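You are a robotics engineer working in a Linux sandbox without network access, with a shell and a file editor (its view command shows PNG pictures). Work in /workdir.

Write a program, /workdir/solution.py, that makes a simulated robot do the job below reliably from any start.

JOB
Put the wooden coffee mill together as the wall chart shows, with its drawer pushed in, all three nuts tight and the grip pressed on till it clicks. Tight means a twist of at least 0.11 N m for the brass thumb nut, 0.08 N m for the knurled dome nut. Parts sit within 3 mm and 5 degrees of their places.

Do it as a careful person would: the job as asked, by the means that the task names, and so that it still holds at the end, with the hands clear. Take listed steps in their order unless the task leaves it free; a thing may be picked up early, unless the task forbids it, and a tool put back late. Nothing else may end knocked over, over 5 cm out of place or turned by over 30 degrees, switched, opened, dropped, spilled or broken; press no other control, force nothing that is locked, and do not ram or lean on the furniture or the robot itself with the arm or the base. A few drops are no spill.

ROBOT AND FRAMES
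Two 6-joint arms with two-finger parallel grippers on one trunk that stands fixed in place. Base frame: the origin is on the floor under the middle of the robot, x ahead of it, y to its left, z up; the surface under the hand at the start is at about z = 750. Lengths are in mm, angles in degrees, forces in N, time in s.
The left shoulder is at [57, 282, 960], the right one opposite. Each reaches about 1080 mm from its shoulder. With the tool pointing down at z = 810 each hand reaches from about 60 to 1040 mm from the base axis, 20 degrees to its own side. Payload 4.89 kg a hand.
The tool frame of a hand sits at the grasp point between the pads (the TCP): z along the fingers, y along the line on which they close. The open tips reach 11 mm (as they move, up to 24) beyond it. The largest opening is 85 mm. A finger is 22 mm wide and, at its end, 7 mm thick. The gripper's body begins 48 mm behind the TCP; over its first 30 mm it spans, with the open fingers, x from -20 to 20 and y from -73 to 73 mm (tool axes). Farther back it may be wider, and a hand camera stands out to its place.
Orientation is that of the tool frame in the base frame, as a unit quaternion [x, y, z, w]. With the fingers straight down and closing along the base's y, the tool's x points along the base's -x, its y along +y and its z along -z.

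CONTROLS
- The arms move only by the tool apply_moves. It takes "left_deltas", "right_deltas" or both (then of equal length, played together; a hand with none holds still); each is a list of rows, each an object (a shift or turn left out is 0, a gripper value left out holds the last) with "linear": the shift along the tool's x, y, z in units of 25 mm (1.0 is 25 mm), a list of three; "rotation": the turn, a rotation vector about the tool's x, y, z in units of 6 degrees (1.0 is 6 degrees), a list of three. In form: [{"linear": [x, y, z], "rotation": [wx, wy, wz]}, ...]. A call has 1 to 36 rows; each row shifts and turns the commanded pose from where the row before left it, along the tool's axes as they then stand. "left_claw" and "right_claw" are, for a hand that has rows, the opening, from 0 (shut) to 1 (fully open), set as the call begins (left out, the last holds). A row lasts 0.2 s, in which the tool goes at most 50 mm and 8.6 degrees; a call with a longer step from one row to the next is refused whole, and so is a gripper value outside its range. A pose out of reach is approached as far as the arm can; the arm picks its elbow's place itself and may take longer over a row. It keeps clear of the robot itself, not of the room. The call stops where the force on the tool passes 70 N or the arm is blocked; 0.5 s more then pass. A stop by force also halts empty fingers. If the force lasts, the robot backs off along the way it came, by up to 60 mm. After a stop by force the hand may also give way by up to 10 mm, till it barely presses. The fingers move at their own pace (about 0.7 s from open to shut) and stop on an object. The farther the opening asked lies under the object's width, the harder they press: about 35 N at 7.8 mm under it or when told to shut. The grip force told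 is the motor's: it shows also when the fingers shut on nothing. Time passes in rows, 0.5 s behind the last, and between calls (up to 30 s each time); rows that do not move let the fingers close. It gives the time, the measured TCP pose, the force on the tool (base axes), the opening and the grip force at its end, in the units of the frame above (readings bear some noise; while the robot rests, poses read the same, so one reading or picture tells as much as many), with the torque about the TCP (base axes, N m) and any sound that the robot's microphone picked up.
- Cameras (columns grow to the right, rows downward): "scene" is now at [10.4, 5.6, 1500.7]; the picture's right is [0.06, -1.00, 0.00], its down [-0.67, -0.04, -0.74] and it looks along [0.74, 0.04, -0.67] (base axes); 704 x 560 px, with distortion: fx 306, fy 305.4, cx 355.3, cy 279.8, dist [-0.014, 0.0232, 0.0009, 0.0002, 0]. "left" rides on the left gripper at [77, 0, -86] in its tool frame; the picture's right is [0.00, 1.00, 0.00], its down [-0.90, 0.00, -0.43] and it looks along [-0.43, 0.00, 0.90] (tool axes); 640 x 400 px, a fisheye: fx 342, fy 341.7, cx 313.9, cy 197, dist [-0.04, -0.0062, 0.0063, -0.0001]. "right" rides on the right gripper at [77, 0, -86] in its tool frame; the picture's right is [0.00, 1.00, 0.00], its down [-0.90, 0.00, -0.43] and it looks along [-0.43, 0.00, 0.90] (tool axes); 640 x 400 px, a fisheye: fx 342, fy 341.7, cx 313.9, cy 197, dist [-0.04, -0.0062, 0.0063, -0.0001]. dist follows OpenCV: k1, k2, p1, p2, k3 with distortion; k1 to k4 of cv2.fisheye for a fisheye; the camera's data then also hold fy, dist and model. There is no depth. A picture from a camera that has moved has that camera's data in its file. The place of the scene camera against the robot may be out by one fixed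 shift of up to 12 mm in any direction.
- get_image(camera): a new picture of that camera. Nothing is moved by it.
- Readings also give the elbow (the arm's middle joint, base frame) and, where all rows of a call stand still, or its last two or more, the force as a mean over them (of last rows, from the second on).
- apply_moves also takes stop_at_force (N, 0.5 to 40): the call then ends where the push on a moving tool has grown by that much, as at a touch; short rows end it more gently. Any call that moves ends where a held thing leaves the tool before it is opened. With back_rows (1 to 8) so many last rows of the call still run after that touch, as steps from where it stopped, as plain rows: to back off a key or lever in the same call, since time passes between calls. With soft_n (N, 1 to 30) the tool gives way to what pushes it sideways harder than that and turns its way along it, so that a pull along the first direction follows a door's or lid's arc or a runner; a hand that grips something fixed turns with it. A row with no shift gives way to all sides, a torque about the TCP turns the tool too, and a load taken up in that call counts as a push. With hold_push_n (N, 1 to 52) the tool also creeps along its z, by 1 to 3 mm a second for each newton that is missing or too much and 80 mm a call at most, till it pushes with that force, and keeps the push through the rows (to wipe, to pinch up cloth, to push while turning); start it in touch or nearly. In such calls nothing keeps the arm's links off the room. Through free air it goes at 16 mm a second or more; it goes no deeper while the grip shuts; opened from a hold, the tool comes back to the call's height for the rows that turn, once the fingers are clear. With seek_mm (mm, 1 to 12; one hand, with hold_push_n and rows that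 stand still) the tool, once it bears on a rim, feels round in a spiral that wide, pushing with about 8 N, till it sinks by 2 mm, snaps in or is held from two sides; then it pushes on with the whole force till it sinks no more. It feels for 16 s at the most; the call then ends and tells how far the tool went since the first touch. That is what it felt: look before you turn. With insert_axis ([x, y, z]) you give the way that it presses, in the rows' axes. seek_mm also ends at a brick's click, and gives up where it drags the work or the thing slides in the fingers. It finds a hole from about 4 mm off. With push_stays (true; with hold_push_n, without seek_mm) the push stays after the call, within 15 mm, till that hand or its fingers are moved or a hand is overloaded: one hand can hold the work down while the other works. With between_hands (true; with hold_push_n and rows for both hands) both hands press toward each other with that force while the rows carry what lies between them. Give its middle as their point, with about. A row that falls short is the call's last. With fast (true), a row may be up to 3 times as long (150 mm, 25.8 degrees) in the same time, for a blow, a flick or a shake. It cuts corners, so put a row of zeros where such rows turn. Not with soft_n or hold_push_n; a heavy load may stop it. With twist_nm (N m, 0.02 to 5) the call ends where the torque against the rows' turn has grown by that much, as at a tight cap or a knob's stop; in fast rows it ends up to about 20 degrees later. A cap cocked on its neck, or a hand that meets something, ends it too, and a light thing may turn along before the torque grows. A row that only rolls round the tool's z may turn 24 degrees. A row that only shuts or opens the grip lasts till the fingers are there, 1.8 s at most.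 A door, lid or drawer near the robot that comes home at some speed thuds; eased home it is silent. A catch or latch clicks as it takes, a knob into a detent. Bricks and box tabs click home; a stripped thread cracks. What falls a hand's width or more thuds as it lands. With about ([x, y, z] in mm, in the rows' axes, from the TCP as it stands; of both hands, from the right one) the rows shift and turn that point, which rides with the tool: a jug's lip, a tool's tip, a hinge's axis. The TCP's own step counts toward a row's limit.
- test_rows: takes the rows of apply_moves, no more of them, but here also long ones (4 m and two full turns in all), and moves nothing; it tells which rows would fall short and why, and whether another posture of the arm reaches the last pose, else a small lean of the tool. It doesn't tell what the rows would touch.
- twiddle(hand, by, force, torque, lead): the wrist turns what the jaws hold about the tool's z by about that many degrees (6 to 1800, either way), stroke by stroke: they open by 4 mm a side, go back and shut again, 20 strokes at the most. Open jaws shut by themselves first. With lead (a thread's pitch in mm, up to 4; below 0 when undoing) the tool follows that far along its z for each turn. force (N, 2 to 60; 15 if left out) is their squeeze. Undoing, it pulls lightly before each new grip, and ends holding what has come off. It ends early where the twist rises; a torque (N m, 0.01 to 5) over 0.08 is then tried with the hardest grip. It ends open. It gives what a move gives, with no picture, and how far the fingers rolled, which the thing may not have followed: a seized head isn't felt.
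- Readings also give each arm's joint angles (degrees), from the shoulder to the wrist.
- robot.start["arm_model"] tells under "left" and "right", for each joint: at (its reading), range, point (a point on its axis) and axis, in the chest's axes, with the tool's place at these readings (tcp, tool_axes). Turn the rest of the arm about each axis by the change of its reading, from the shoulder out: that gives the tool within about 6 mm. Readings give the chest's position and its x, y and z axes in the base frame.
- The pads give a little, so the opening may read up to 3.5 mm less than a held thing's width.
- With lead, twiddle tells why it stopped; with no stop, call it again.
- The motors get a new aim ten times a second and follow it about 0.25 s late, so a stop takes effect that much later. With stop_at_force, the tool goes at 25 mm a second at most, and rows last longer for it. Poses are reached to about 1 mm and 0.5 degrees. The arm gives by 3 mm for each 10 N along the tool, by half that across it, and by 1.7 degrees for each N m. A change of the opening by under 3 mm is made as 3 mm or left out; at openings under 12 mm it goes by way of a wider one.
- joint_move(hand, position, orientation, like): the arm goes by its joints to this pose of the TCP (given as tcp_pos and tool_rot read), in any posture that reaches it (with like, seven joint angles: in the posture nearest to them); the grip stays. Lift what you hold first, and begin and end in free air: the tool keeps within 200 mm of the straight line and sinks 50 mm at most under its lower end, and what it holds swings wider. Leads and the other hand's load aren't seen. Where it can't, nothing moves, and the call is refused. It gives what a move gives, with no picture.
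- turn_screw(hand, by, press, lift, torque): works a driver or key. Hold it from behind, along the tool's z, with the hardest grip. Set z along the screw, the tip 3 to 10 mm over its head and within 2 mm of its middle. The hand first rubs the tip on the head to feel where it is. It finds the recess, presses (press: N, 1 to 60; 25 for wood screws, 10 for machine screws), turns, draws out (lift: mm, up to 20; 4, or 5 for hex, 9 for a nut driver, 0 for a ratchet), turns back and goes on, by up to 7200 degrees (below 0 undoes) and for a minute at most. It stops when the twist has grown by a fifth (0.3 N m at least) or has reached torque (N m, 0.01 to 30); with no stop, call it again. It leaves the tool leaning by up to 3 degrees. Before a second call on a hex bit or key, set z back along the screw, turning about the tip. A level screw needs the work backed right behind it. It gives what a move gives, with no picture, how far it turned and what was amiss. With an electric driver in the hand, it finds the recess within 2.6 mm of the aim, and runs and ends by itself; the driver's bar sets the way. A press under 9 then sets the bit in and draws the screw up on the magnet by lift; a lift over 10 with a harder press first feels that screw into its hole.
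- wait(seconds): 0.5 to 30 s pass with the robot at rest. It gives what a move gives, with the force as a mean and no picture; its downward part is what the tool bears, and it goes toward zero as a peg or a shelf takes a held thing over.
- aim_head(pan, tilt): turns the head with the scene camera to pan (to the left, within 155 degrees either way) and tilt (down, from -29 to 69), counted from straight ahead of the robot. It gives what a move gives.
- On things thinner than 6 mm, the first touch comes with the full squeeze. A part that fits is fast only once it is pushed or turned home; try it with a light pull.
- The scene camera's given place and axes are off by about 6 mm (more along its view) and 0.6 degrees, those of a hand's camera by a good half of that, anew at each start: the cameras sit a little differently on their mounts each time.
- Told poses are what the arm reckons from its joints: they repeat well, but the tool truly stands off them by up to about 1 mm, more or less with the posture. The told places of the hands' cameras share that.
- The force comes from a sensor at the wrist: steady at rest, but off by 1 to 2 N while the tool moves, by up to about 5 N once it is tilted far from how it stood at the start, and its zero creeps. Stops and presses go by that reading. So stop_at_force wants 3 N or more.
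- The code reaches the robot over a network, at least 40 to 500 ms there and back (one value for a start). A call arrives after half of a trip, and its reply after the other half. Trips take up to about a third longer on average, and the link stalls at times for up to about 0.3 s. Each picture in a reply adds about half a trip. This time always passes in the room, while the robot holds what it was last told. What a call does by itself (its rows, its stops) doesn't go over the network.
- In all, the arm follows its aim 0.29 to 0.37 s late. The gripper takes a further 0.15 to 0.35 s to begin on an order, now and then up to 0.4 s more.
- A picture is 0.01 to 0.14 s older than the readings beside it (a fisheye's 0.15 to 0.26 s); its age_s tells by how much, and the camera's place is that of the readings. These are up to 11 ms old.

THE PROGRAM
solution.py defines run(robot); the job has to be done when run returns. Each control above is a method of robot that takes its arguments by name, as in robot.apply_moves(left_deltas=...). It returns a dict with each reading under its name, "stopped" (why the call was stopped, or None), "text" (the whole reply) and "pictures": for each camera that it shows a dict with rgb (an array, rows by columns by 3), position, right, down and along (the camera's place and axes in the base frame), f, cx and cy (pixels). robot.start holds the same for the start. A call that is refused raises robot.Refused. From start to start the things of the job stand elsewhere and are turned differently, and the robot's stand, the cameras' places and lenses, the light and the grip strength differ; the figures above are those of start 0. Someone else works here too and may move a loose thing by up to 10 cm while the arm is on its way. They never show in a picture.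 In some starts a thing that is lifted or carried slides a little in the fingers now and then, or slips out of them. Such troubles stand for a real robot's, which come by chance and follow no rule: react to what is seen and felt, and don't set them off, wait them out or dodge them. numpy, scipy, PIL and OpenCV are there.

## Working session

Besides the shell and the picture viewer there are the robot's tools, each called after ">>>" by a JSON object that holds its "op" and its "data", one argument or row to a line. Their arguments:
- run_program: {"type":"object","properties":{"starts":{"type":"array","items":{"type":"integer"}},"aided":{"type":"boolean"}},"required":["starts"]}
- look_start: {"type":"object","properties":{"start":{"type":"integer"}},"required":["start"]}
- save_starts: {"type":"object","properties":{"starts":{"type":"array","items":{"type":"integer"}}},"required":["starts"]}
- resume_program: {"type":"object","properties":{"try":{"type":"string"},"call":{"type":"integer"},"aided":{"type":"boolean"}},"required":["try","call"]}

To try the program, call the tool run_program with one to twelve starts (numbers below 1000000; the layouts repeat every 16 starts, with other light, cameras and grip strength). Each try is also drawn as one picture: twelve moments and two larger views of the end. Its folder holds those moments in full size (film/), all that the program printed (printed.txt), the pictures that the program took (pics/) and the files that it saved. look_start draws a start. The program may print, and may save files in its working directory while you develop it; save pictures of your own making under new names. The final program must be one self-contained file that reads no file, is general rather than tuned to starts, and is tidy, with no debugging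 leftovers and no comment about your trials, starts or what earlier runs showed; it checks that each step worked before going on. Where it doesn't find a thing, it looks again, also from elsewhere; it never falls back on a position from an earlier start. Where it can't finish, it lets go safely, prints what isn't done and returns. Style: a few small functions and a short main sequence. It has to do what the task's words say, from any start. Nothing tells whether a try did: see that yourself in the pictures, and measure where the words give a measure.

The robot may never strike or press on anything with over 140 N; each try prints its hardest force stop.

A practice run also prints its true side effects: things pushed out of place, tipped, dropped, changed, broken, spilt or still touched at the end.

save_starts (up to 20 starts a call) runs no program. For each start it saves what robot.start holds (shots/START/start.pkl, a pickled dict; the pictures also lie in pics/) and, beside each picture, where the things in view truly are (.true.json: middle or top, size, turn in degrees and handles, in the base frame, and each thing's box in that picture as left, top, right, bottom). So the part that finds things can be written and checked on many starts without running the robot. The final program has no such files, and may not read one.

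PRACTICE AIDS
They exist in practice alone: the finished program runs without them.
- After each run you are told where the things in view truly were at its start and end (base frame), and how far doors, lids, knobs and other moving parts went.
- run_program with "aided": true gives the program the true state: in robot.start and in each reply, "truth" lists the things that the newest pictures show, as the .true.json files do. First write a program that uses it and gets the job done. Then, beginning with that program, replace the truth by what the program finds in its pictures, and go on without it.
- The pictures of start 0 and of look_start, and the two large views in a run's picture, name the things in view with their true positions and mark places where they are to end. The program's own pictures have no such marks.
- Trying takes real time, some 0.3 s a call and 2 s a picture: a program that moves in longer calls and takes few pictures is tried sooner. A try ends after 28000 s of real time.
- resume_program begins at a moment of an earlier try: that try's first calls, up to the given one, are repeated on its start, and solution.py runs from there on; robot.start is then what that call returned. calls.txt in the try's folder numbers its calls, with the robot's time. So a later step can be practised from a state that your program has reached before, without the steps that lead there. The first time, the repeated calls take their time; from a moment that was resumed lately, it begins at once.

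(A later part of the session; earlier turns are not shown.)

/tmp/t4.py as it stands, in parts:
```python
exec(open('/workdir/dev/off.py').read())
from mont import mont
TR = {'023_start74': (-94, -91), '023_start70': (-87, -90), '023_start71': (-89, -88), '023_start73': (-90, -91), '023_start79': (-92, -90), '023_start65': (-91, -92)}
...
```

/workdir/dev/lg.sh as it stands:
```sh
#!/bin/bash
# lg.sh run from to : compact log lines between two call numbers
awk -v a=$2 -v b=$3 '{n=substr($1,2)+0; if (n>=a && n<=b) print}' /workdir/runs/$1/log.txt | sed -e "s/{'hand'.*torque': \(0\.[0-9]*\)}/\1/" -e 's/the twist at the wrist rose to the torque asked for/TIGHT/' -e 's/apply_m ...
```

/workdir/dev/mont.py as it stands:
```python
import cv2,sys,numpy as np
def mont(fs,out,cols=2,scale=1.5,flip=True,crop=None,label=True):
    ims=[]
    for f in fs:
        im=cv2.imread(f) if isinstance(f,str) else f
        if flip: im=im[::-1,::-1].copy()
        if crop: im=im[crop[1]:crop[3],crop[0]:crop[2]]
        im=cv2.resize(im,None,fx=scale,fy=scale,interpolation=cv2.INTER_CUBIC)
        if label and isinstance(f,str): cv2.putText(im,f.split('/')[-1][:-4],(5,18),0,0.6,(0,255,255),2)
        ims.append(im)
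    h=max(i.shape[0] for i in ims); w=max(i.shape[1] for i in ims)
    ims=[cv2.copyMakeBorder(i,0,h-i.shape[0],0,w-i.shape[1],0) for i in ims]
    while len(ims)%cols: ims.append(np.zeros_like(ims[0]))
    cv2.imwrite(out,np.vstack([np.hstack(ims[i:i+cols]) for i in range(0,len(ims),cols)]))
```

```bash
cd /tmp; sed -i "s#^from mont import mont#sys.path.insert(0,'/workdir/dev'); from mont import mont#" t4.py; python3 t4.py; cd /workdir/dev; ./lg.sh 024_start71 0 999 260
```

```text
023_start74 true -94 mill -1 est mill -0.7 | -91.9 | -91.8 (0.73) [  1.3   0.6 155.1] | -93.1 (0.46) [  1.3   1.1 155. ] | -93.3 (0.68) [  1.3  -1.3 155.1]
023_start70 true -87 mill 0 est mill 0.4 | -88.3 | -88.5 (0.64) [  0.3   0.9 155.1] | -88.1 (0.43) [  0.1   1.1 155. ] | -87.5 (0.67) [  0.2  -0.3 155.1]
023_start71 true -89 mill 2 est mill 1.8 | -86.3 | -85.5 (0.60) [ -0.3   0.2 155.1] | -87.3 (0.50) [  1.   -0.2 155. ] | -87.6 (0.60) [  1.    0.3 155. ]
023_start73 true -90 mill -1 est mill -0.7 | -90.9 | -88.6 (0.69) [ -1.2   1.  155.1] | -90.8 (0.54) [ -1.2   0.  155. ] | -89.3 (0.58) [ -1.6  -2.1 155. ]
023_start79 true -92 mill 0 est mill 0.2 | -89.6 | -91.1 (0.63) [ -0.4   0.8 155.1] | -87.8 (0.47) [ -2.1  -0.1 155. ] | -88.9 (0.45) [ -1.2  -0.1 155. ]
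023_start65 true -91 mill -2 est mill -2.2 | -93.0 | -89.0 (0.62) [ -1.5   0.9 155.2] | -93.0 (0.43) [ -0.7   0.3 155. ] | -91.3 (0.59) [ -1.1  -1.4 155. ]
#39 t0 STEP slide_drawer_in drawer wall 61
#44 t103 mill True 0.68 moved [-0.8 -0.3] [684.5 -30.2 750. ][ 0. 0. -0.6] ERR [-1.5 -0.2 1. ] (true z750.0 yaw -90.0 tilt 0)
#44 t103 plan drawer left 3.1 [807. 141. 799.] y1 t15 tips [ 26.4 -40. 21.8]
#48 t109 find drawer True need 0.25 [0.51, 0.45, 0.0] [785.5 181. 754. ][ 0. 0. -0.6] ERR [-0.8 -0.3 0.2] (true z754.0 yaw -90.0 tilt 0)
#48 t109 plan drawer left 3.1 [805. 141. 799.] y-1 t15 tips [ 26.4 -40. 21.8]
#56 t122 load drawer True [0.66, 0.66] shift [-0.9 0.3 1.1] turn [ 0.1 -0.6 0.2] gap 4.9 ERR [ 0.2 -0.4 -0. ] (true z762.0 yaw -90.0 tilt 0)
#58 t128 TRY 0 1.5 [-160.1 0.6 13.4] [-119. 0.4 13. ] [-0.1 -0.1 -1.2]
#61 t136 TRY 0 2.2 [-159.9 0.2 13.8] [-121. 0.3 13.3] [-0.1 -0.6 -1.6]
#64 t142 {saf: 3.5} [558. -69.1 809.9] F [ 0.6 -0.7 -1.8] | row 9 (left hand): touch
#64 t142 TRY 0 3 [-159.6 0.6 14.6] [-146.4 0.3 13.7] [ 0.6 -0.7 -1.8]
#67 t147 {saf: 3.5} [557.8 -69.4 812.2] F [-0.7 -0.5 -1.9] | row 10 (left hand): touch
#67 t147 TRY 0 4 [-160. 0.2 16.5] [-146.6 -0.1 16. ] [-0.7 -0.5 -1.9]
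#70 t154 TRY 0 0.8 [-159.8 0. 12.8] [-120.5 0.6 12.4] [-0.6 -0.4 -2.4]
#73 t159 {saf: 3.5} [553.2 -69.6 807.3] F [-0.1 -0.2 -1.6] | row 7 (left hand): touch
#73 t159 TRY 0 0 [-160. -0.6 11.9] [-151.3 -0.3 11.2] [-0.1 -0.2 -1.6]
#76 t163 {saf: 3.5} [560.4 -68.2 809.2] F [ 0. -0.7 -1.2] | row 11 (left hand): touch
#77 t165 {saf: 3.5} [562.2 -67.8 808.9] F [ 0. -0.3 -1.7] | row 4 (left hand): touch
#78 t168 TRY 1.5 1.5 [-159.8 1.5 13.6] [-144. 1.2 13. ] [ 0. -0.7 -1.2] [-142.2 1.6 12.7] [ 0. -0.3 -1.7] [-120.7 1.7 12.4] [-0.3 -1.4 -1.6]
#81 t174 {saf: 3.5} [562.3 -66.7 808.7] F [-1. -0.6 -1.6] | row 12 (left hand): touch
#82 t175 {saf: 3.5} [562.8 -66.4 809.2] F [-0.4 -0.6 -2. ] | row 3 (left hand): touch
#83 t176 {saf: 3.5} [563.5 -66.8 809. ] F [ 0.4 -0.3 -1.9] | row 3 (left hand): touch
#83 t176 TRY 3 1.5 [-160.1 3.7 13.6] [-142.2 2.7 12.5] [-1. -0.6 -1.6] [-141.5 3. 13. ] [-0.4 -0.6 -2. ] [-140.8 2.6 12.8] [ 0.4 -0.3 -1.9]
#86 t181 {saf: 3.5} [561.2 -69.4 809.2] F [ 0. -0.7 -1.7] | row 12 (left hand): touch
#87 t182 {saf: 3.5} [561.8 -69.5 808.6] F [-0.6 -0.8 -1.1] | row 3 (left hand): touch
#88 t184 {saf: 3.5} [562. -69.5 809. ] F [ 0.2 -0.5 -1.1] | row 3 (left hand): touch
#88 t184 TRY -1.5 1.5 [-160. -0.3 14.1] [-143.1 0. 13. ] [ 0. -0.7 -1.7] [-142.5 -0.1 12.4] [-0.6 -0.8 -1.1] [-142.3 -0.1 12.8] [ 0.2 -0.5 -1.1]
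#91 t188 {saf: 3.5} [559.6 -72.4 809.1] F [ 0.2 -0.1 -1.6] | row 10 (left hand): touch
#92 t190 {saf: 3.5} [560.7 -72.6 808.8] F [ 0.2 -0.8 -1.2] | row 3 (left hand): touch
#93 t191 {saf: 3.5} [561.3 -72.9 809.5] F [ 0.2 -0.6 -1.1] | row 3 (left hand): touch
#93 t191 TRY -3 1.5 [-160.3 -3.5 12.8] [-144.7 -3. 12.9] [ 0.2 -0.1 -1.6] [-143.5 -3.2 12.6] [ 0.2 -0.8 -1.2] [-143. -3.5 13.3] [ 0.2 -0.6 -1.1]
#95 t192 [('coffee mill body', [690.0, -30.0, 820.0], [750.0, 891.0], 0), ('grounds drawer', [556.0, -32.0, 783.0], [763.0, 804.0], 1)]
#95 t192 END wall 155
```

```bash
cd /workdir/runs; for s in 64 65 70 71 73 74 79; do echo == $s; n=$(grep -m1 'STEP press' 023_start$s/log.txt | cut -d' ' -f1 | tr -d '#'); ../dev/lg.sh 023_start$s $n 2000 170 | grep -E 'lower|touch grip|hold_push|load|plan|snap' | head -22; done
```

```text
== 64
#557 t1342 plan grip right 20.1 [ 731. -129. 787.] y116 t41 tips [-1.9 0.5 15.5]
#560 t1347 plan grip right 21.2 [ 729. -123. 788.] y117 t30 tips [-0.2 0.1 15.3]
#567 t1359 load grip False [0.62, 0.79] shift [ 2.9 0. -1.2] turn [ 0. 20.1 0. ] gap 26.9 ERR [-0. -1.2 1.5] (true z947.0 yaw 137.0 tilt 2)
#569 t1361 load grip True [0.75, 0.74] shift [-0.2 -0.1 0.2] turn [-0. 0.1 -0. ] gap 26.9 ERR [-0.1 -1. 0.4] (true z940.0 yaw 139.0 tilt 22)
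#571 t1363 load grip True [0.71, 0.53] shift [-0. -0. 0.1] turn [-0. 0. -0.] gap 26.9 ERR [-0.3 -0.7 0.8] (true z928.0 yaw 139.0 tilt 23)
#573 t1364 load grip True [0.71, 0.7] shift [-0. 0. 0.1] turn [-0. 0. -0.] gap 26.9 ERR [ 0.4 -0.8 1.2] (true z925.0 yaw 138.0 tilt 23)
#588 t1405 {'hold_push_n': 12, 'seek_mm': 3} [680.9 65.8 952.7] F [-0.1 4.3 6.9] | the right tool went since the first touch: [-1.0, -1.4, -1.7]
#588 t1405 lower False [682. 68. 943.] y122 t-38 off [-1.1 -1.7 10.1] F [-0.1 4.3 6.9]
#592 t1409 load grip True [0.83, 0.66] shift [-0.7 0.2 -0.2] turn [-0. 0.1 -0. ] gap 26.5 ERR [-1.5 0.9 -2. ] (true z945.0 yaw 144.0 tilt 7)
#594 t1410 load grip True [0.84, 0.79] shift [-0.1 0. 0.1] turn [-0. 0.2 -0. ] gap 26.5 ERR [-1.5 0.3 -2.2] (true z934.0 yaw 144.0 tilt 7)
#596 t1412 load grip True [0.83, 0.75] shift [-0. 0.1 0. ] turn [-0. 0.2 -0. ] gap 26.5 ERR [-1.3 0.1 -2.1] (true z930.0 yaw 144.0 tilt 7)
#604 t1428 lower True [682. 66. 943.] y122 t-38 off [-0.6 1. 10. ] F [-0.4 -0.7 2.2]
#609 t1438 touch grip -6.2
#621 t1458 plan grip right inf [642. 19. 781.] y70 t43 tips [-0.3 0. 21.8]
#621 t1458 plan grip right inf [642. 19. 781.] y70 t43 tips [-0.3 0. 21.8]
#621 t1458 plan grip right 7.1 [643. 22. 778.] y-110 t-43 tips [ 2.3 -0. 24.3]
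#624 t1465 plan grip right 6.9 [642. 21. 777.] y-109 t-44 tips [ 2.3 -0. 24.3]
#632 t1480 load grip True [0.69, 0.62] shift [ 0.6 -0.6 0.3] turn [-0. 0.6 0. ] gap 26.5 ERR [-0.5 -0.1 -0.3] (true z761.0 yaw 110.0 tilt 89)
#635 t1485 plan grip right 7.4 [ 590. -122. 779.] y20 t30 tips [ 4.8 0. 19.3]
#639 t1490 plan grip right 7.5 [ 586. -123. 777.] y21 t43 tips [ 2.3 0. 19.8]
#646 t1503 load grip True [0.75, 0.77] shift [-0.5 0.1 -0.6] turn [0. 0.1 0. ] gap 26.5 ERR [ 0.3 0.2 -1.5] (true z946.0 yaw -125.0 tilt 4)
#648 t1505 load grip True [0.74, 0.74] shift [ 0.1 -0. -0.1] turn [0. 0. 0.] gap 26.5 ERR [ 0. -0.7 -1.8] (true z935.0 yaw -125.0 tilt 4)
== 65
#425 t1332 plan grip right 7.2 [ 642. -277. 779.] y40 t30 tips [ 4.8 0. 19.2]
#428 t1340 plan grip right 7.4 [ 641. -278. 779.] y42 t30 tips [ 3.8 0. 19.8]
#435 t1357 load grip True [0.69, 0.69] shift [ 0.2 -0.1 -0.9] turn [ 0. -0. 0.] gap 26.9 ERR [ 0.1 -0.7 -0.5] (true z947.0 yaw 101.0 tilt 3)
#437 t1360 load grip True [0.76, 0.69] shift [ 0.3 0. -0.6] turn [0. 0.1 0. ] gap 26.9 ERR [ 0.2 -0.4 -0.3] (true z936.0 yaw 102.0 tilt 3)
#439 t1363 load grip True [0.73, 0.72] shift [ 0.3 0. -0.3] turn [ 0. -0.1 0. ] gap 26.9 ERR [-0.2 0.2 0.4] (true z932.0 yaw 102.0 tilt 3)
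#441 t1370 lower True [731. -88. 942.] y101 t-58 off [ 0.3 -0.1 -0.6] F [-0.9 -2.3 3.2]
#446 t1382 touch grip -0.4
#448 t1389 {'hold_push_n': 22} [ 736.3 -104.6 965.2] F [-0.6 -4. 21.7] | heard: snap
== 70
#432 t1187 plan grip right inf [ 723. -258. 790.] y117 t-1 tips [ 0.8 -0. 22. ]
#432 t1187 plan grip right inf [ 723. -258. 790.] y117 t-1 tips [ 0.8 -0. 22. ]
#432 t1187 plan grip right 3.2 [ 723. -258. 788.] y117 t-1 tips [ 3.2 -0. 22. ]
#435 t1193 plan grip right 3.4 [ 723. -259. 788.] y118 t-1 tips [ 3.2 -0. 22.1]
#443 t1206 load grip True [0.69, 0.65] shift [ 0.1 -0.4 0.2] turn [-0. 0.1 -0. ] gap 26.9 ERR [0. 0.2 0.4] (true z765.0 yaw -82.0 tilt 90)
#446 t1212 plan grip right 10.3 [ 610. -302. 781.] y-140 t30 tips [ 2.9 -0. 13.5]
#450 t1220 plan grip right 14.4 [ 608. -305. 778.] y40 t-30 tips [ 5. -0. 12.3]
#454 t1228 plan grip right 12.7 [ 615. -299. 779.] y40 t-30 tips [ 3.8 -0. 19.8]
#461 t1243 load grip True [0.62, 0.65] shift [-0.8 0.3 0.1] turn [ 0. 0.1 -0. ] gap 26.9 ERR [ 0.6 -1.3 -0.5] (true z958.0 yaw 107.0 tilt 4)
#464 t1246 load grip True [0.64, 0.66] shift [-0.3 0. 0.5] turn [ 0. -0. -0.] gap 26.9 ERR [ 0.5 -2. 0.5] (true z934.0 yaw 107.0 tilt 4)
#467 t1249 load grip True [0.65, 0.67] shift [ 0.2 0.1 -0.1] turn [-0. 0. 0.] gap 26.9 ERR [ 0.2 -2.3 -0.1] (true z929.0 yaw 107.0 tilt 4)
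#472 t1258 lower True [ 683. -129. 943.] y-73 t58 off [ 1.4 -0. 4. ] F [-1.7 -0.7 -0.5]
#476 t1268 touch grip 0.4
#478 t1274 {'hold_push_n': 22} [ 689.3 -146.7 964.4] F [-0.6 -1.9 22. ] | heard: snap
== 71
#444 t1154 plan grip right 17.6 [ 747. -214. 788.] y-64 t-26 tips [-0.2 0.1 15.3]
#447 t1163 plan grip right 17.3 [ 747. -215. 787.] y-62 t-28 tips [-0.2 0.1 15.3]
#454 t1175 load grip True [0.53, 0.5] shift [-0.2 0.4 -0.4] turn [ 0. 0. -0.] gap 26.8 ERR [-0.3 -0.7 0.7] (true z960.0 yaw 140.0 tilt 5)
#457 t1178 load grip True [0.51, 0.49] shift [-0. 0.1 -0.1] turn [ 0. -0. -0.] gap 26.8 ERR [-0.2 -0.1 0.5] (true z932.0 yaw 140.0 tilt 5)
#460 t1180 load grip True [0.54, 0.57] shift [ 0.4 -0. -0.2] turn [-0. -0.1 0. ] gap 26.8 ERR [-0.5 0.3 1.2] (true z927.0 yaw 140.0 tilt 5)
#463 t1185 {saf: 12} [683.2 -85.5 937.7] F [ 1.9 -2.7 9.2] | heard: snap
#463 t1185 lower True [683. -84. 938.] y-57 t57 off [ 0.6 -1.1 -0.3] F [ 1.9 -2.7 9.2]
#468 t1196 touch grip 0.5
== 73
#489 t1268 plan grip right 7.2 [ 542. -126. 779.] y40 t30 tips [ 4.8 0. 19.2]
#492 t1274 plan grip right 7.3 [ 544. -126. 779.] y41 t30 tips [ 3.8 0. 19.9]
#499 t1287 load grip True [0.68, 0.56] shift [ 0.2 0.7 -1.1] turn [0. 0.3 0. ] gap 26.8 ERR [ 0.3 -0.9 -0.5] (true z948.0 yaw 121.0 tilt 4)
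#501 t1289 load grip True [0.78, 0.7] shift [ 0.4 0.1 -0.6] turn [0. 0.2 0. ] gap 26.8 ERR [ 0.2 -0.5 0.1] (true z933.0 yaw 122.0 tilt 4)
#503 t1291 load grip True [0.8, 0.72] shift [ 0.2 0. -0.3] turn [ 0. -0. 0.] gap 26.8 ERR [-0.2 -0. 0.5] (true z928.0 yaw 121.0 tilt 4)
#505 t1296 lower True [622. 62. 941.] y121 t-57 off [ 0.8 -0.3 1. ] F [ 0.3 -0.4 7.7]
#509 t1306 touch grip 1.1
#511 t1311 {'hold_push_n': 22} [631.2 45.7 965.1] F [-1.5 -2.5 21.6] | heard: snap
== 74
#463 t1258 plan grip right inf [626. -90. 786.] y82 t-2 tips [ 0.8 -0. 22.1]
#463 t1258 plan grip right inf [626. -90. 786.] y82 t-2 tips [ 0.8 -0. 22.1]
#463 t1258 plan grip right 5.6 [621. -89. 783.] y82 t-2 tips [ 3.1 -0.8 22.1]
#466 t1264 plan grip right 5.9 [622. -89. 782.] y82 t-1 tips [ 3.1 -0.8 22.1]
#474 t1276 load grip True [0.77, 0.77] shift [-0.2 -0.1 -0.1] turn [ 0. -0. 0.] gap 26.9 ERR [ 0.9 0.2 -0.8] (true z765.0 yaw -71.0 tilt 90)
#477 t1282 plan grip right 9.9 [ 563. -107. 780.] y-140 t30 tips [ 3.8 0. 19.8]
#481 t1290 plan grip right 9.9 [ 556. -112. 779.] y-140 t30 tips [ 3.9 -0. 12.9]
#489 t1309 load grip True [0.65, 0.71] shift [-0. -0.3 -0.6] turn [-0. 0.3 -0. ] gap 26.9 ERR [-0.2 -0.2 -1.4] (true z949.0 yaw 119.0 tilt 4)
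#491 t1311 load grip True [0.67, 0.7] shift [ 0.1 0. -0.3] turn [-0. -0. -0.] gap 26.9 ERR [-0.1 -0. -2.1] (true z935.0 yaw 119.0 tilt 4)
#493 t1313 load grip True [0.65, 0.68] shift [-0.1 0. -0.1] turn [-0. -0.1 -0. ] gap 26.9 ERR [-0.2 0.2 -1.9] (true z932.0 yaw 119.0 tilt 4)
#495 t1318 lower True [629. 62. 936.] y119 t-58 off [ 0.3 0.2 -0.8] F [ 1.2 -0.1 2. ]
#500 t1330 touch grip 0.2
#502 t1335 {'hold_push_n': 22} [638.6 46.7 964.7] F [ 0. -5.3 21.4] | heard: snap
== 79
#436 t1247 plan grip right 16.1 [ 786. -316. 787.] y-137 t36 tips [-1.2 0.3 15.9]
#439 t1258 plan grip right 16.7 [ 787. -314. 786.] y41 t-46 tips [-2.7 0.7 16.4]
#443 t1267 plan grip right 18.1 [ 789. -313. 785.] y43 t-48 tips [-2.7 0.7 16.4]
#450 t1279 load grip True [0.61, 0.64] shift [-0.5 -0.4 -0.3] turn [ 0. 0.2 -0. ] gap 26.7 ERR [ 1.1 -1.4 0.5] (true z946.0 yaw 151.0 tilt 2)
#452 t1281 load grip True [0.58, 0.58] shift [ 0.2 -0.1 -0.2] turn [ 0. 0. -0.] gap 26.7 ERR [ 0.3 -1.2 0.1] (true z933.0 yaw 152.0 tilt 2)
#454 t1283 load grip True [0.61, 0.61] shift [-0.2 0. 0.1] turn [-0. 0. 0.] gap 26.7 ERR [ 0.8 -1.3 0.1] (true z930.0 yaw 151.0 tilt 2)
#462 t1298 lower True [ 716. -135. 944.] y-45 t43 off [-0.8 -0.2 0.6] F [ 2.4 -3.7 9.7]
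#466 t1309 touch grip 1.4
#467 t1312 {'hold_push_n': 15} [ 731.2 -150.7 965.7] F [ 0.8 -2. 15. ] | heard: snap
```

```bash
cd /workdir/runs; grep -h -A2 'seek_mm' 02[0-3]_*/log.txt 019*/log.txt | cut -c1-200 | grep -E 'seek|lower' | head -60; echo; for r in 023_*; do echo $r $(grep -c 'lower' $r/log.txt) $(grep ' lower ' $r/log.txt | sed -e 's/^#\([0-9]*\).*off \(\[[^]]*\]\).*/\2/' | tr -s ' ' | tr '\n' ' '); done
```

```text
#296 t793     apply_moves {'hold_push_n': 12, 'seek_mm': 3} [688.7 -77.2 910.5] F [-0.5 -0.8  1.5] | the right tool went since the first touch: [2.8, 4.7, -38.9] / stopped in row 1 (right hand): it sa
#297 t793   lower True [685. -82. 920.] y45 t5 off [ 4.   4.4 -9.3] F [-0.5 -0.8  1.5]
#296 t780     apply_moves {'hold_push_n': 12, 'seek_mm': 3} [731.   17.7 910.6] F [-0.4 -0.5  0.5] | the right tool went since the first touch: [5.1, 1.8, -39.3] / stopped in row 1 (right hand): it sa
#297 t780   lower True [726.  16. 914.] y47 t4 off [ 5.1  2.2 -3.8] F [-0.4 -0.5  0.5]
#347 t927     apply_moves {'hold_push_n': 12, 'seek_mm': 3} [737.4  72.2 948.9] F [0.4 0.7 9.5] | the right tool went since the first touch: [-1.9, -1.1, -0.6]
#347 t927   lower False [740.  74. 938.] y45 t2 off [-2.3 -1.6 10.9] F [0.4 0.7 9.5]
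#293 t900     apply_moves {'hold_push_n': 12, 'seek_mm': 3} [682.1  70.6 919.1] F [-0.4 -0.8  1.7] | the right tool went since the first touch: [1.6, 1.7, -28.9] / stopped in row 1 (right hand): it sa
#294 t900   lower True [680.  69. 922.] y46 t-0 off [ 2.2  1.8 -2.7] F [-0.4 -0.8  1.7]
#588 t1405     apply_moves {'hold_push_n': 12, 'seek_mm': 3} [680.9  65.8 952.7] F [-0.1  4.3  6.9] | the right tool went since the first touch: [-1.0, -1.4, -1.7]
#588 t1405   lower False [682.  68. 943.] y122 t-38 off [-1.1 -1.7 10.1] F [-0.1  4.3  6.9]
#342 t888     apply_moves {'hold_push_n': 12, 'seek_mm': 3} [626.1 115.2 911.7] F [ 0.8  3.  -0.6] | the right tool went since the first touch: [-0.5, -2.8, 0.0] / stopped in row 1 (right hand): it sa
#343 t888   lower True [626. 117. 912.] y45 t1 off [ 0.2 -2.3 -0.2] F [ 0.8  3.  -0.6]
#388 t955     apply_moves {'hold_push_n': 12, 'seek_mm': 3} [628.  119.3 922.4] F [-1.1 -0.5  2.9] | the right tool went since the first touch: [0.0, -0.3, -25.9] / stopped in row 1 (right hand): it s
#389 t955   lower True [628. 120. 922.] y45 t2 off [ 0.2 -0.5  0.2] F [-1.1 -0.5  2.9]
#175 t346     apply_moves {'hold_push_n': 12, 'seek_mm': 3} [578.9   6.9 859.5] F [-0.4  0.8 -3. ] | the right tool went since the first touch: [-0.6, -0.7, -9.7] / stopped in row 1 (right hand): the 
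#176 t346   lower True [579.   7. 859.] y75 t26 off [-0.1  0.1  0.5] F [-0.4  0.8 -3. ]
#353 t917     apply_moves {'hold_push_n': 12, 'seek_mm': 3} [580.6  15.  909.4] F [-0.3 -0.1  0.8] | the right tool went since the first touch: [1.4, -0.3, -38.0] / stopped in row 1 (right hand): it s
#354 t917   lower True [579.  16. 910.] y45 t0 off [ 1.8 -0.6 -0.9] F [-0.3 -0.1  0.8]
#155 t307     apply_moves {'hold_push_n': 12, 'seek_mm': 3} [724.5 -87.5 859.4] F [-0.6 -1.5  1. ] | the right tool went since the first touch: [-0.3, -0.6, -9.1] / stopped in row 1 (right hand): it s
#156 t307   lower True [725. -87. 858.] y75 t26 off [-0.  -0.5  1.2] F [-0.6 -1.5  1. ]
#326 t885     apply_moves {'hold_push_n': 12, 'seek_mm': 3} [726.5 -81.1 908.9] F [0.5 2.3 1.1] | the right tool went since the first touch: [1.7, -1.7, -0.1] / stopped in row 1 (right hand): it sank 
#327 t885   lower True [724. -79. 909.] y46 t0 off [ 2.9 -2.3 -0.4] F [0.5 2.3 1.1]
#173 t360     apply_moves {'hold_push_n': 12, 'seek_mm': 3} [686.2 114.9 860.9] F [-1.3  1.3  0.1] | the right tool went since the first touch: [-0.8, -2.2, -4.1] / stopped in row 1 (right hand): it s
#175 t366     apply_moves {'hold_push_n': 12, 'seek_mm': 3} [686.1 114.8 860.8] F [ 0.4  1.4 -0.8] | the right tool went since the first touch: [-0.1, -0.1, -0.1] / stopped in row 1 (right hand): it s
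#176 t367   lower True [686. 117. 856.] y73 t26 off [-0.  -2.5  4.8] F [-0.7  0.7  0.2]
#165 t387     apply_moves {'hold_push_n': 12, 'seek_mm': 3} [685.4  63.8 892.8] F [-5.5 -0.9 -1.7] | the left tool went since the first touch: [0.9, -1.8, -0.3] / stopped in row 1 (left hand): it sank
#166 t389   lower True [684.  66. 895.] y-89 t-0 off [ 1.5 -2.4 -2.2] F [-6.9 -0.8  0.4]

023_start64 12 [ 0.1 -0.2 -0.3] [-0.2 -0.5 1.1] [-0.2 -0.3 -0.2] [-0.4 -0.6 -0.5] [ 1.5 -1.1 -1. ] [ 1. 0.2 -0.6] [-0. -0.2 -0.2] [-1.1 -1.7 10.1] [-0.6 1. 10. ] [ 0.1 -0.3 -2.5] [-0.4 0.3 -3. ] [-0.4 0.4 -3.2]
023_start65 8 [-0.3 -0.1 0.1] [-0. 0.5 2.1] [-0.5 0.6 -0. ] [-0.4 0.2 -1.1] [ 0.1 1.1 -0.3] [ 1.3 -0.2 -0.2] [ 2.3 0.7 -0.4] [ 0.3 -0.1 -0.6]
023_start70 8 [ 1.2 -0.2 -0.5] [-0.5 0.7 -0.8] [-0.2 -0. -0.7] [ 0.4 0.9 -1.4] [ 2.1 0.2 -1.3] [ 1.9 1.1 -0.8] [ 0.9 0.2 -1.1] [ 1.4 -0. 4. ]
023_start71 8 [ 0.2 0.9 -1.3] [-0.9 -0.2 0.9] [-0.2 0. -0.2] [ 0.4 0.1 -1.4] [ 1.2 -0.3 -0.5] [-0.6 -0.6 0.4] [-0.2 0.1 -0.1] [ 0.6 -1.1 -0.3]
023_start73 8 [ 0.5 -0.2 -0.9] [-0.6 0.1 0.9] [ 0.3 -0.2 0.3] [ 0.3 -0.3 -1. ] [ 0.2 -2.3 -0.2] [ 0.2 -0.5 0.2] [0.7 0.1 0.3] [ 0.8 -0.3 1. ]
023_start74 8 [ 1.7 -0.1 0.2] [-0.2 0.6 -0. ] [-0.3 0.4 -0.8] [ 0.6 -0.2 -0.8] [ 0.3 0.4 -0.8] [-0.1 -0.4 -0. ] [ 0.9 -0.2 -0.7] [ 0.3 0.2 -0.8]
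023_start75 7 [ 0. -0. 0.] [-0.1 0.1 0.5] [0.6 0.1 0.1] [-0. -0.2 -0.6] [ 1.8 -0.6 -0.9] [ 1.4 0.1 -0.6] [ 1.4 -0.1 -0. ]
023_start79 8 [ 0.7 -0. -0.1] [-0. -0.5 1.2] [-0.2 -0.3 -0.1] [-0.1 -0.1 -0.8] [ 2.9 -2.3 -0.4] [ 1.8 -0.4 -0.4] [ 0.5 -0.4 -0.9] [-0.8 -0.2 0.6]
```

```bash
cd /workdir/runs; for s in 73 75 79; do echo == $s; n=$(grep -m1 'STEP stack spacer' 023_start$s/log.txt | cut -d' ' -f1 | tr -d '#');  m=$(grep -m1 'STEP stack setting' 023_start$s/log.txt | cut -d' ' -f1 | tr -d '#'); ../dev/lg.sh 023_start$s $n $m 200 | tail -n +5; done
```

```text
== 73
#323 t846 load spacer True [0.7, 0.71] shift [-1. -0.1 -0.3] turn [-0. 0.4 0. ] gap 16.0 ERR [-0.3 -0.2 0.5] (true z934.0 yaw -89.0 tilt 0)
#323 t846 mill True 0.73 moved [-1.2 2.3] [626.3 120.9 750. ][ 0. 0. -0.1] ERR [-0.7 1.9 1. ] (true z750.0 yaw -90.0 tilt 0)
#325 t847 load spacer True [0.74, 0.74] shift [-0.3 0.3 0.4] turn [ 0. 0.3 -0. ] gap 16.0 ERR [-0.8 -0.2 0.1] (true z933.0 yaw -90.0 tilt 0)
#325 t847 mill True 0.84 moved [ 0.8 -1.6] [627.1 119.3 750. ][0. 0. 0.1] ERR [0.1 0.3 1. ] (true z750.0 yaw -90.0 tilt 0)
#327 t849 load spacer True [0.73, 0.73] shift [-0.2 -0.3 0.2] turn [ 0. 0.2 -0. ] gap 16.0 ERR [ 0.3 0.2 -0.2] (true z929.0 yaw -90.0 tilt 1)
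#327 t849 mill True 0.88 moved [-0.1 -0.4] [627. 118.9 750. ][0. 0. 0.1] ERR [-0. -0.1 1. ] (true z750.0 yaw -90.0 tilt 0)
#329 t856 {saf: 4} [625.6 116.3 919.1] F [-0.1 -0.3 0.4] | row 25 (right hand): touch
#331 t860 {saf: 4} [627.1 117.9 949.2] F [-0.9 -1.4 0.1] | row 6 (right hand): touch
#333 t863 {saf: 4} [626.3 119.7 950.7] F [-1. -0.5 1. ] | row 5 (right hand): touch
#335 t866 {saf: 4} [626.4 118. 949.1] F [-0.5 -1.3 0.3] | row 6 (right hand): touch
#337 t869 {saf: 4} [625.4 117.8 949.5] F [-0.5 -1.4 1.1] | row 7 (right hand): touch
#339 t875 {saf: 4} [625.7 116.8 924.2] F [-0.3 -0.9 0.2] | row 23 (right hand): touch
#341 t882 {saf: 4} [626.7 117.9 921.8] F [-0.9 -1. 0. ] | row 24 (right hand): touch
#342 t888 {'hold_push_n': 12, 'seek_mm': 3} [626.1 115.2 911.7] F [ 0.8 3. -0.6] | the right tool went since the first touch: [-0.5, -2.8, 0.0] / row 1 (right hand): it sank and bears again, or is hel
#343 t888 load spacer True [0.72, 0.72] shift [-0.1 0.2 0.3] turn [0. 0.1 0. ] gap 16.0 ERR [ 0.5 0.3 -0.4] (true z884.0 yaw -90.0 tilt 2)
#343 t888 lower True [626. 117. 912.] y45 t1 off [ 0.2 -2.3 -0.2] F [ 0.8 3. -0.6]
#346 t892 mill True 0.75 moved [-0.2 0.3] [626.8 119.2 750. ][ 0. 0. -0.2] ERR [-0.2 0.2 1. ] (true z750.0 yaw -90.0 tilt 0)
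#346 t892 seated spacer True True 0.77 [ 0.2 -1.2 0.1][ 0.3 0. -0. ] ERR [-1.1 1.2 -0. ] (true z884.0 yaw -90.0 tilt 0)
#346 t892 STEP stack setting wheel wall 1363
#346 t892 plan setting wheel right 3.8 [714. 5. 780.] y90 t0 tips [0. 0. 2.4]
== 75
#323 t870 {'left_claw': 1.0} [432.1 228.2 980.2] F [ 1. 0.3 -0.2] |SSF
#324 t871 {} [432.1 228. 980.2] F [ 0.7 0.3 -0.1] |SSF
#325 t874 {'right_claw': 0.29411764705882354} [ 630.2 -220.8 836.2] F [-0.4 0.4 0.3] |SSF
#326 t875 {} [ 630.4 -220.7 819.2] F [-0.5 0.8 0.2] |SSF
#327 t875 find spacer True need 0.25 [0.67, 0.59, 0.41, 0.4] [ 630. -221.1 754. ][0. 0. 0.] ERR [ 0. -0.1 0. ] (true z754.0 yaw -60.0 tilt 0)
#327 t875 plan spacer right 10.0 [ 630. -221. 780.] y90 t0 tips [0. 0. 1.6]
#328 t877 {} [ 630.4 -220.8 801.5] F [-0.1 0.3 0.3] |SSF
#329 t879 {saf: 5} [ 629.7 -221.6 779.8] F [-0.5 0.1 0.1] |SSF
#330 t881 {'right_claw': 0.0} [ 629.6 -221.6 779.8] F [-0.3 0.1 0.5] |SSF
#331 t883 {saf: 7} [ 629.2 -221.7 800.4] F [-0.7 0.2 0. ] |SSF
#332 t884 {} [ 628.9 -221.8 960.6] F [-0.2 0.4 0. ] |SSF
#333 t887 {} [579.6 14.8 960.5] F [-0.1 0. 0.3] |SSF
#334 t887 load spacer True [0.59, 0.59] shift [0. 0. 0.2] turn [ 0. 0.1 -0. ] gap 15.1 ERR [ 0.3 -0.1 0.5] (true z934.0 yaw -105.0 tilt 0)
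#334 t887 mill True 0.64 moved [-1.4 1. ] [579.4 15.7 750. ][0. 0. 0.4] ERR [-1.6 0.7 1. ] (true z750.0 yaw -90.0 tilt 0)
#335 t889 {saf: 6} [578.4 15.8 958.6] F [-0.1 0.5 0.1] |SSF
#336 t889 load spacer True [0.59, 0.59] shift [-0. 0.1 0.2] turn [ 0. 0.2 -0. ] gap 15.1 ERR [ 0.1 -0. -0.6] (true z933.0 yaw -105.0 tilt 0)
#336 t889 mill True 0.62 moved [0.1 0.2] [579.5 15.9 750. ][0. 0. 0.5] ERR [-1.5 0.9 1. ] (true z750.0 yaw -90.0 tilt 0)
#337 t890 {saf: 6} [578.3 15.6 954.6] F [-0.2 0. 0.2] |SSF
#338 t890 load spacer True [0.59, 0.59] shift [0.1 0. 0.1] turn [-0. 0.2 -0. ] gap 15.1 ERR [-0.1 -0.2 0.3] (true z928.0 yaw -105.0 tilt 0)
#338 t890 mill True 0.60 moved [-0. -0.] [579.4 15.9 750. ][0. 0. 0.2] ERR [-1.6 0.9 1. ] (true z750.0 yaw -90.0 tilt 0)
#339 t892 {saf: 6} [579.1 15.6 951.7] F [0. 0.1 0.3] |SSF
#340 t894 {saf: 4} [580. 15.3 947.8] F [ 0.2 0. -0.6] | row 6 (right hand): touch
#341 t896 {} [578.9 16.5 951.7] F [-0.1 0.4 -0.3] |SSF
#342 t897 {saf: 4} [578.7 16.4 949.3] F [-0.6 0.2 0.5] | row 5 (right hand): touch
#343 t898 {} [578.9 16.5 952.3] F [-0.3 0.3 0. ] |SSF
#344 t900 {saf: 4} [579.3 16.5 949. ] F [-0.1 0.1 1. ] | row 5 (right hand): touch
#345 t902 {} [578.3 15.5 952.1] F [-0.3 0.1 -0.3] |SSF
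#346 t903 {saf: 4} [578.5 15.6 948.7] F [-0.3 0.3 0.6] | row 5 (right hand): touch
#347 t905 {} [577.7 15.4 951.6] F [-0.6 0.4 0.1] |SSF
#348 t906 {saf: 4} [578.2 15.5 948.9] F [-0.4 0.1 0.9] | row 5 (right hand): touch
#349 t908 {} [578.8 14.6 951.8] F [-0.2 0.3 -0.4] |SSF
#350 t909 {saf: 4} [578.8 14.4 948.7] F [-0.2 0.5 0.2] | row 5 (right hand): touch
#351 t911 {} [578.9 15.6 951.6] F [-0.8 -0.2 -0.2] |SSF
#352 t912 {saf: 4} [579.3 15.5 947.8] F [ 0.4 -0.4 -0.1] | row 6 (right hand): touch
#353 t917 {'hold_push_n': 12, 'seek_mm': 3} [580.6 15. 909.4] F [-0.3 -0.1 0.8] | the right tool went since the first touch: [1.4, -0.3, -38.0] / row 1 (right hand): it sank and bears again, or is hel
#354 t917 load spacer True [0.57, 0.59] shift [-0.2 0. -0.2] turn [-0. -0.1 0. ] gap 14.8 ERR [ 0.6 -0.5 -0.7] (true z884.0 yaw -110.0 tilt 0)
#354 t917 lower True [579. 16. 910.] y45 t0 off [ 1.8 -0.6 -0.9] F [-0.3 -0.1 0.8]
#355 t918 {'right_claw': 0.29411764705882354} [580.7 15. 909.4] F [-0.2 -0.1 0. ] |SSF
#356 t920 {} [579.8 14.8 972.5] F [-0.4 0. -0.4] |SSF
#357 t920 mill True 0.56 moved [-0.4 -0.1] [579.1 15.8 750. ][0. 0. 0.3] ERR [-1.9 0.8 1. ] (true z750.0 yaw -90.0 tilt 0)
#357 t920 seated spacer True True 0.72 [ 1. -1.6 2.9][-1.3 -0.2 -0. ] ERR [-1.9 0.8 -0. ] (true z884.0 yaw -110.0 tilt 0)
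#357 t920 STEP stack setting wheel wall 1380
#357 t920 plan setting wheel right 3.8 [655. -91. 780.] y90 t0 tips [0. 0. 2.4]
== 79
#307 t843 load spacer True [0.6, 0.6] shift [-0.4 -0.3 -0.1] turn [-0. 0.4 -0. ] gap 15.5 ERR [0.4 0.2 0.3] (true z934.0 yaw 16.0 tilt 1)
#307 t843 mill True 0.70 moved [-1.2 1.6] [724.6 -77.9 750. ][0. 0. 1.] ERR [-1.4 1.1 1. ] (true z750.0 yaw -89.0 tilt 0)
#309 t844 load spacer True [0.62, 0.62] shift [-0.2 -0.1 0. ] turn [ 0. -0.1 0. ] gap 15.5 ERR [0.3 1.1 0.2] (true z933.0 yaw 16.0 tilt 0)
#309 t844 mill True 0.61 moved [-0.5 -1. ] [724.1 -78.9 750. ][0. 0. 1.3] ERR [-1.9 0.1 1. ] (true z750.0 yaw -89.0 tilt 0)
#311 t846 load spacer True [0.64, 0.64] shift [ 0.1 -0.1 0.1] turn [ 0. 0.1 -0. ] gap 15.5 ERR [ 0.4 0.5 -0. ] (true z929.0 yaw 16.0 tilt 0)
#311 t846 mill True 0.65 moved [0.4 0.4] [724.5 -78.5 750. ][0. 0. 1.] ERR [-1.5 0.5 1. ] (true z750.0 yaw -89.0 tilt 0)
#313 t849 {saf: 4} [723.4 -78.8 948.1] F [ 0.3 -1.7 2.4] | row 5 (right hand): touch
#315 t855 {saf: 4} [725.3 -79.4 924.9] F [ 1.4 -0.9 1.5] | row 21 (right hand): touch
#317 t859 {saf: 4} [723. -77.5 948.1] F [ 0.4 -1.7 2.1] | row 5 (right hand): touch
#319 t862 {saf: 4} [722.6 -77.7 948.1] F [-0.2 -0.9 1.3] | row 5 (right hand): touch
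#321 t865 {saf: 4} [723. -79.6 948.1] F [ 0.3 -0.5 2. ] | row 5 (right hand): touch
#323 t868 {saf: 4} [724.6 -79.8 946.5] F [ 0.6 -1.5 0.5] | row 6 (right hand): touch
#325 t870 {saf: 4} [724.1 -78.9 947.3] F [ 1.4 -1.1 1.7] | row 5 (right hand): touch
#326 t885 {'hold_push_n': 12, 'seek_mm': 3} [726.5 -81.1 908.9] F [0.5 2.3 1.1] | the right tool went since the first touch: [1.7, -1.7, -0.1] / row 1 (right hand): it sank and bears again, or is held
#327 t885 load spacer True [0.66, 0.66] shift [-0. 0.3 -0.3] turn [ 0. -0. 0.] gap 14.8 ERR [-0.1 -0.5 -0.1] (true z884.0 yaw 23.0 tilt 1)
#327 t885 lower True [724. -79. 909.] y46 t0 off [ 2.9 -2.3 -0.4] F [0.5 2.3 1.1]
#330 t889 mill True 0.69 moved [ 0.6 -1.1] [725.1 -79.6 750. ][0. 0. 1.2] ERR [-0.9 -0.6 1. ] (true z750.0 yaw -89.0 tilt 0)
#330 t889 seated spacer True True 0.63 [ 0.1 -0.8 3.3][-0.7 0.8 0. ] ERR [-0.9 -0.6 -0. ] (true z884.0 yaw 24.0 tilt 0)
#330 t889 STEP stack setting wheel wall 1387
#330 t889 plan setting wheel right 3.8 [ 816. -194. 780.] y90 t0 tips [0. 0. 2.4]
```

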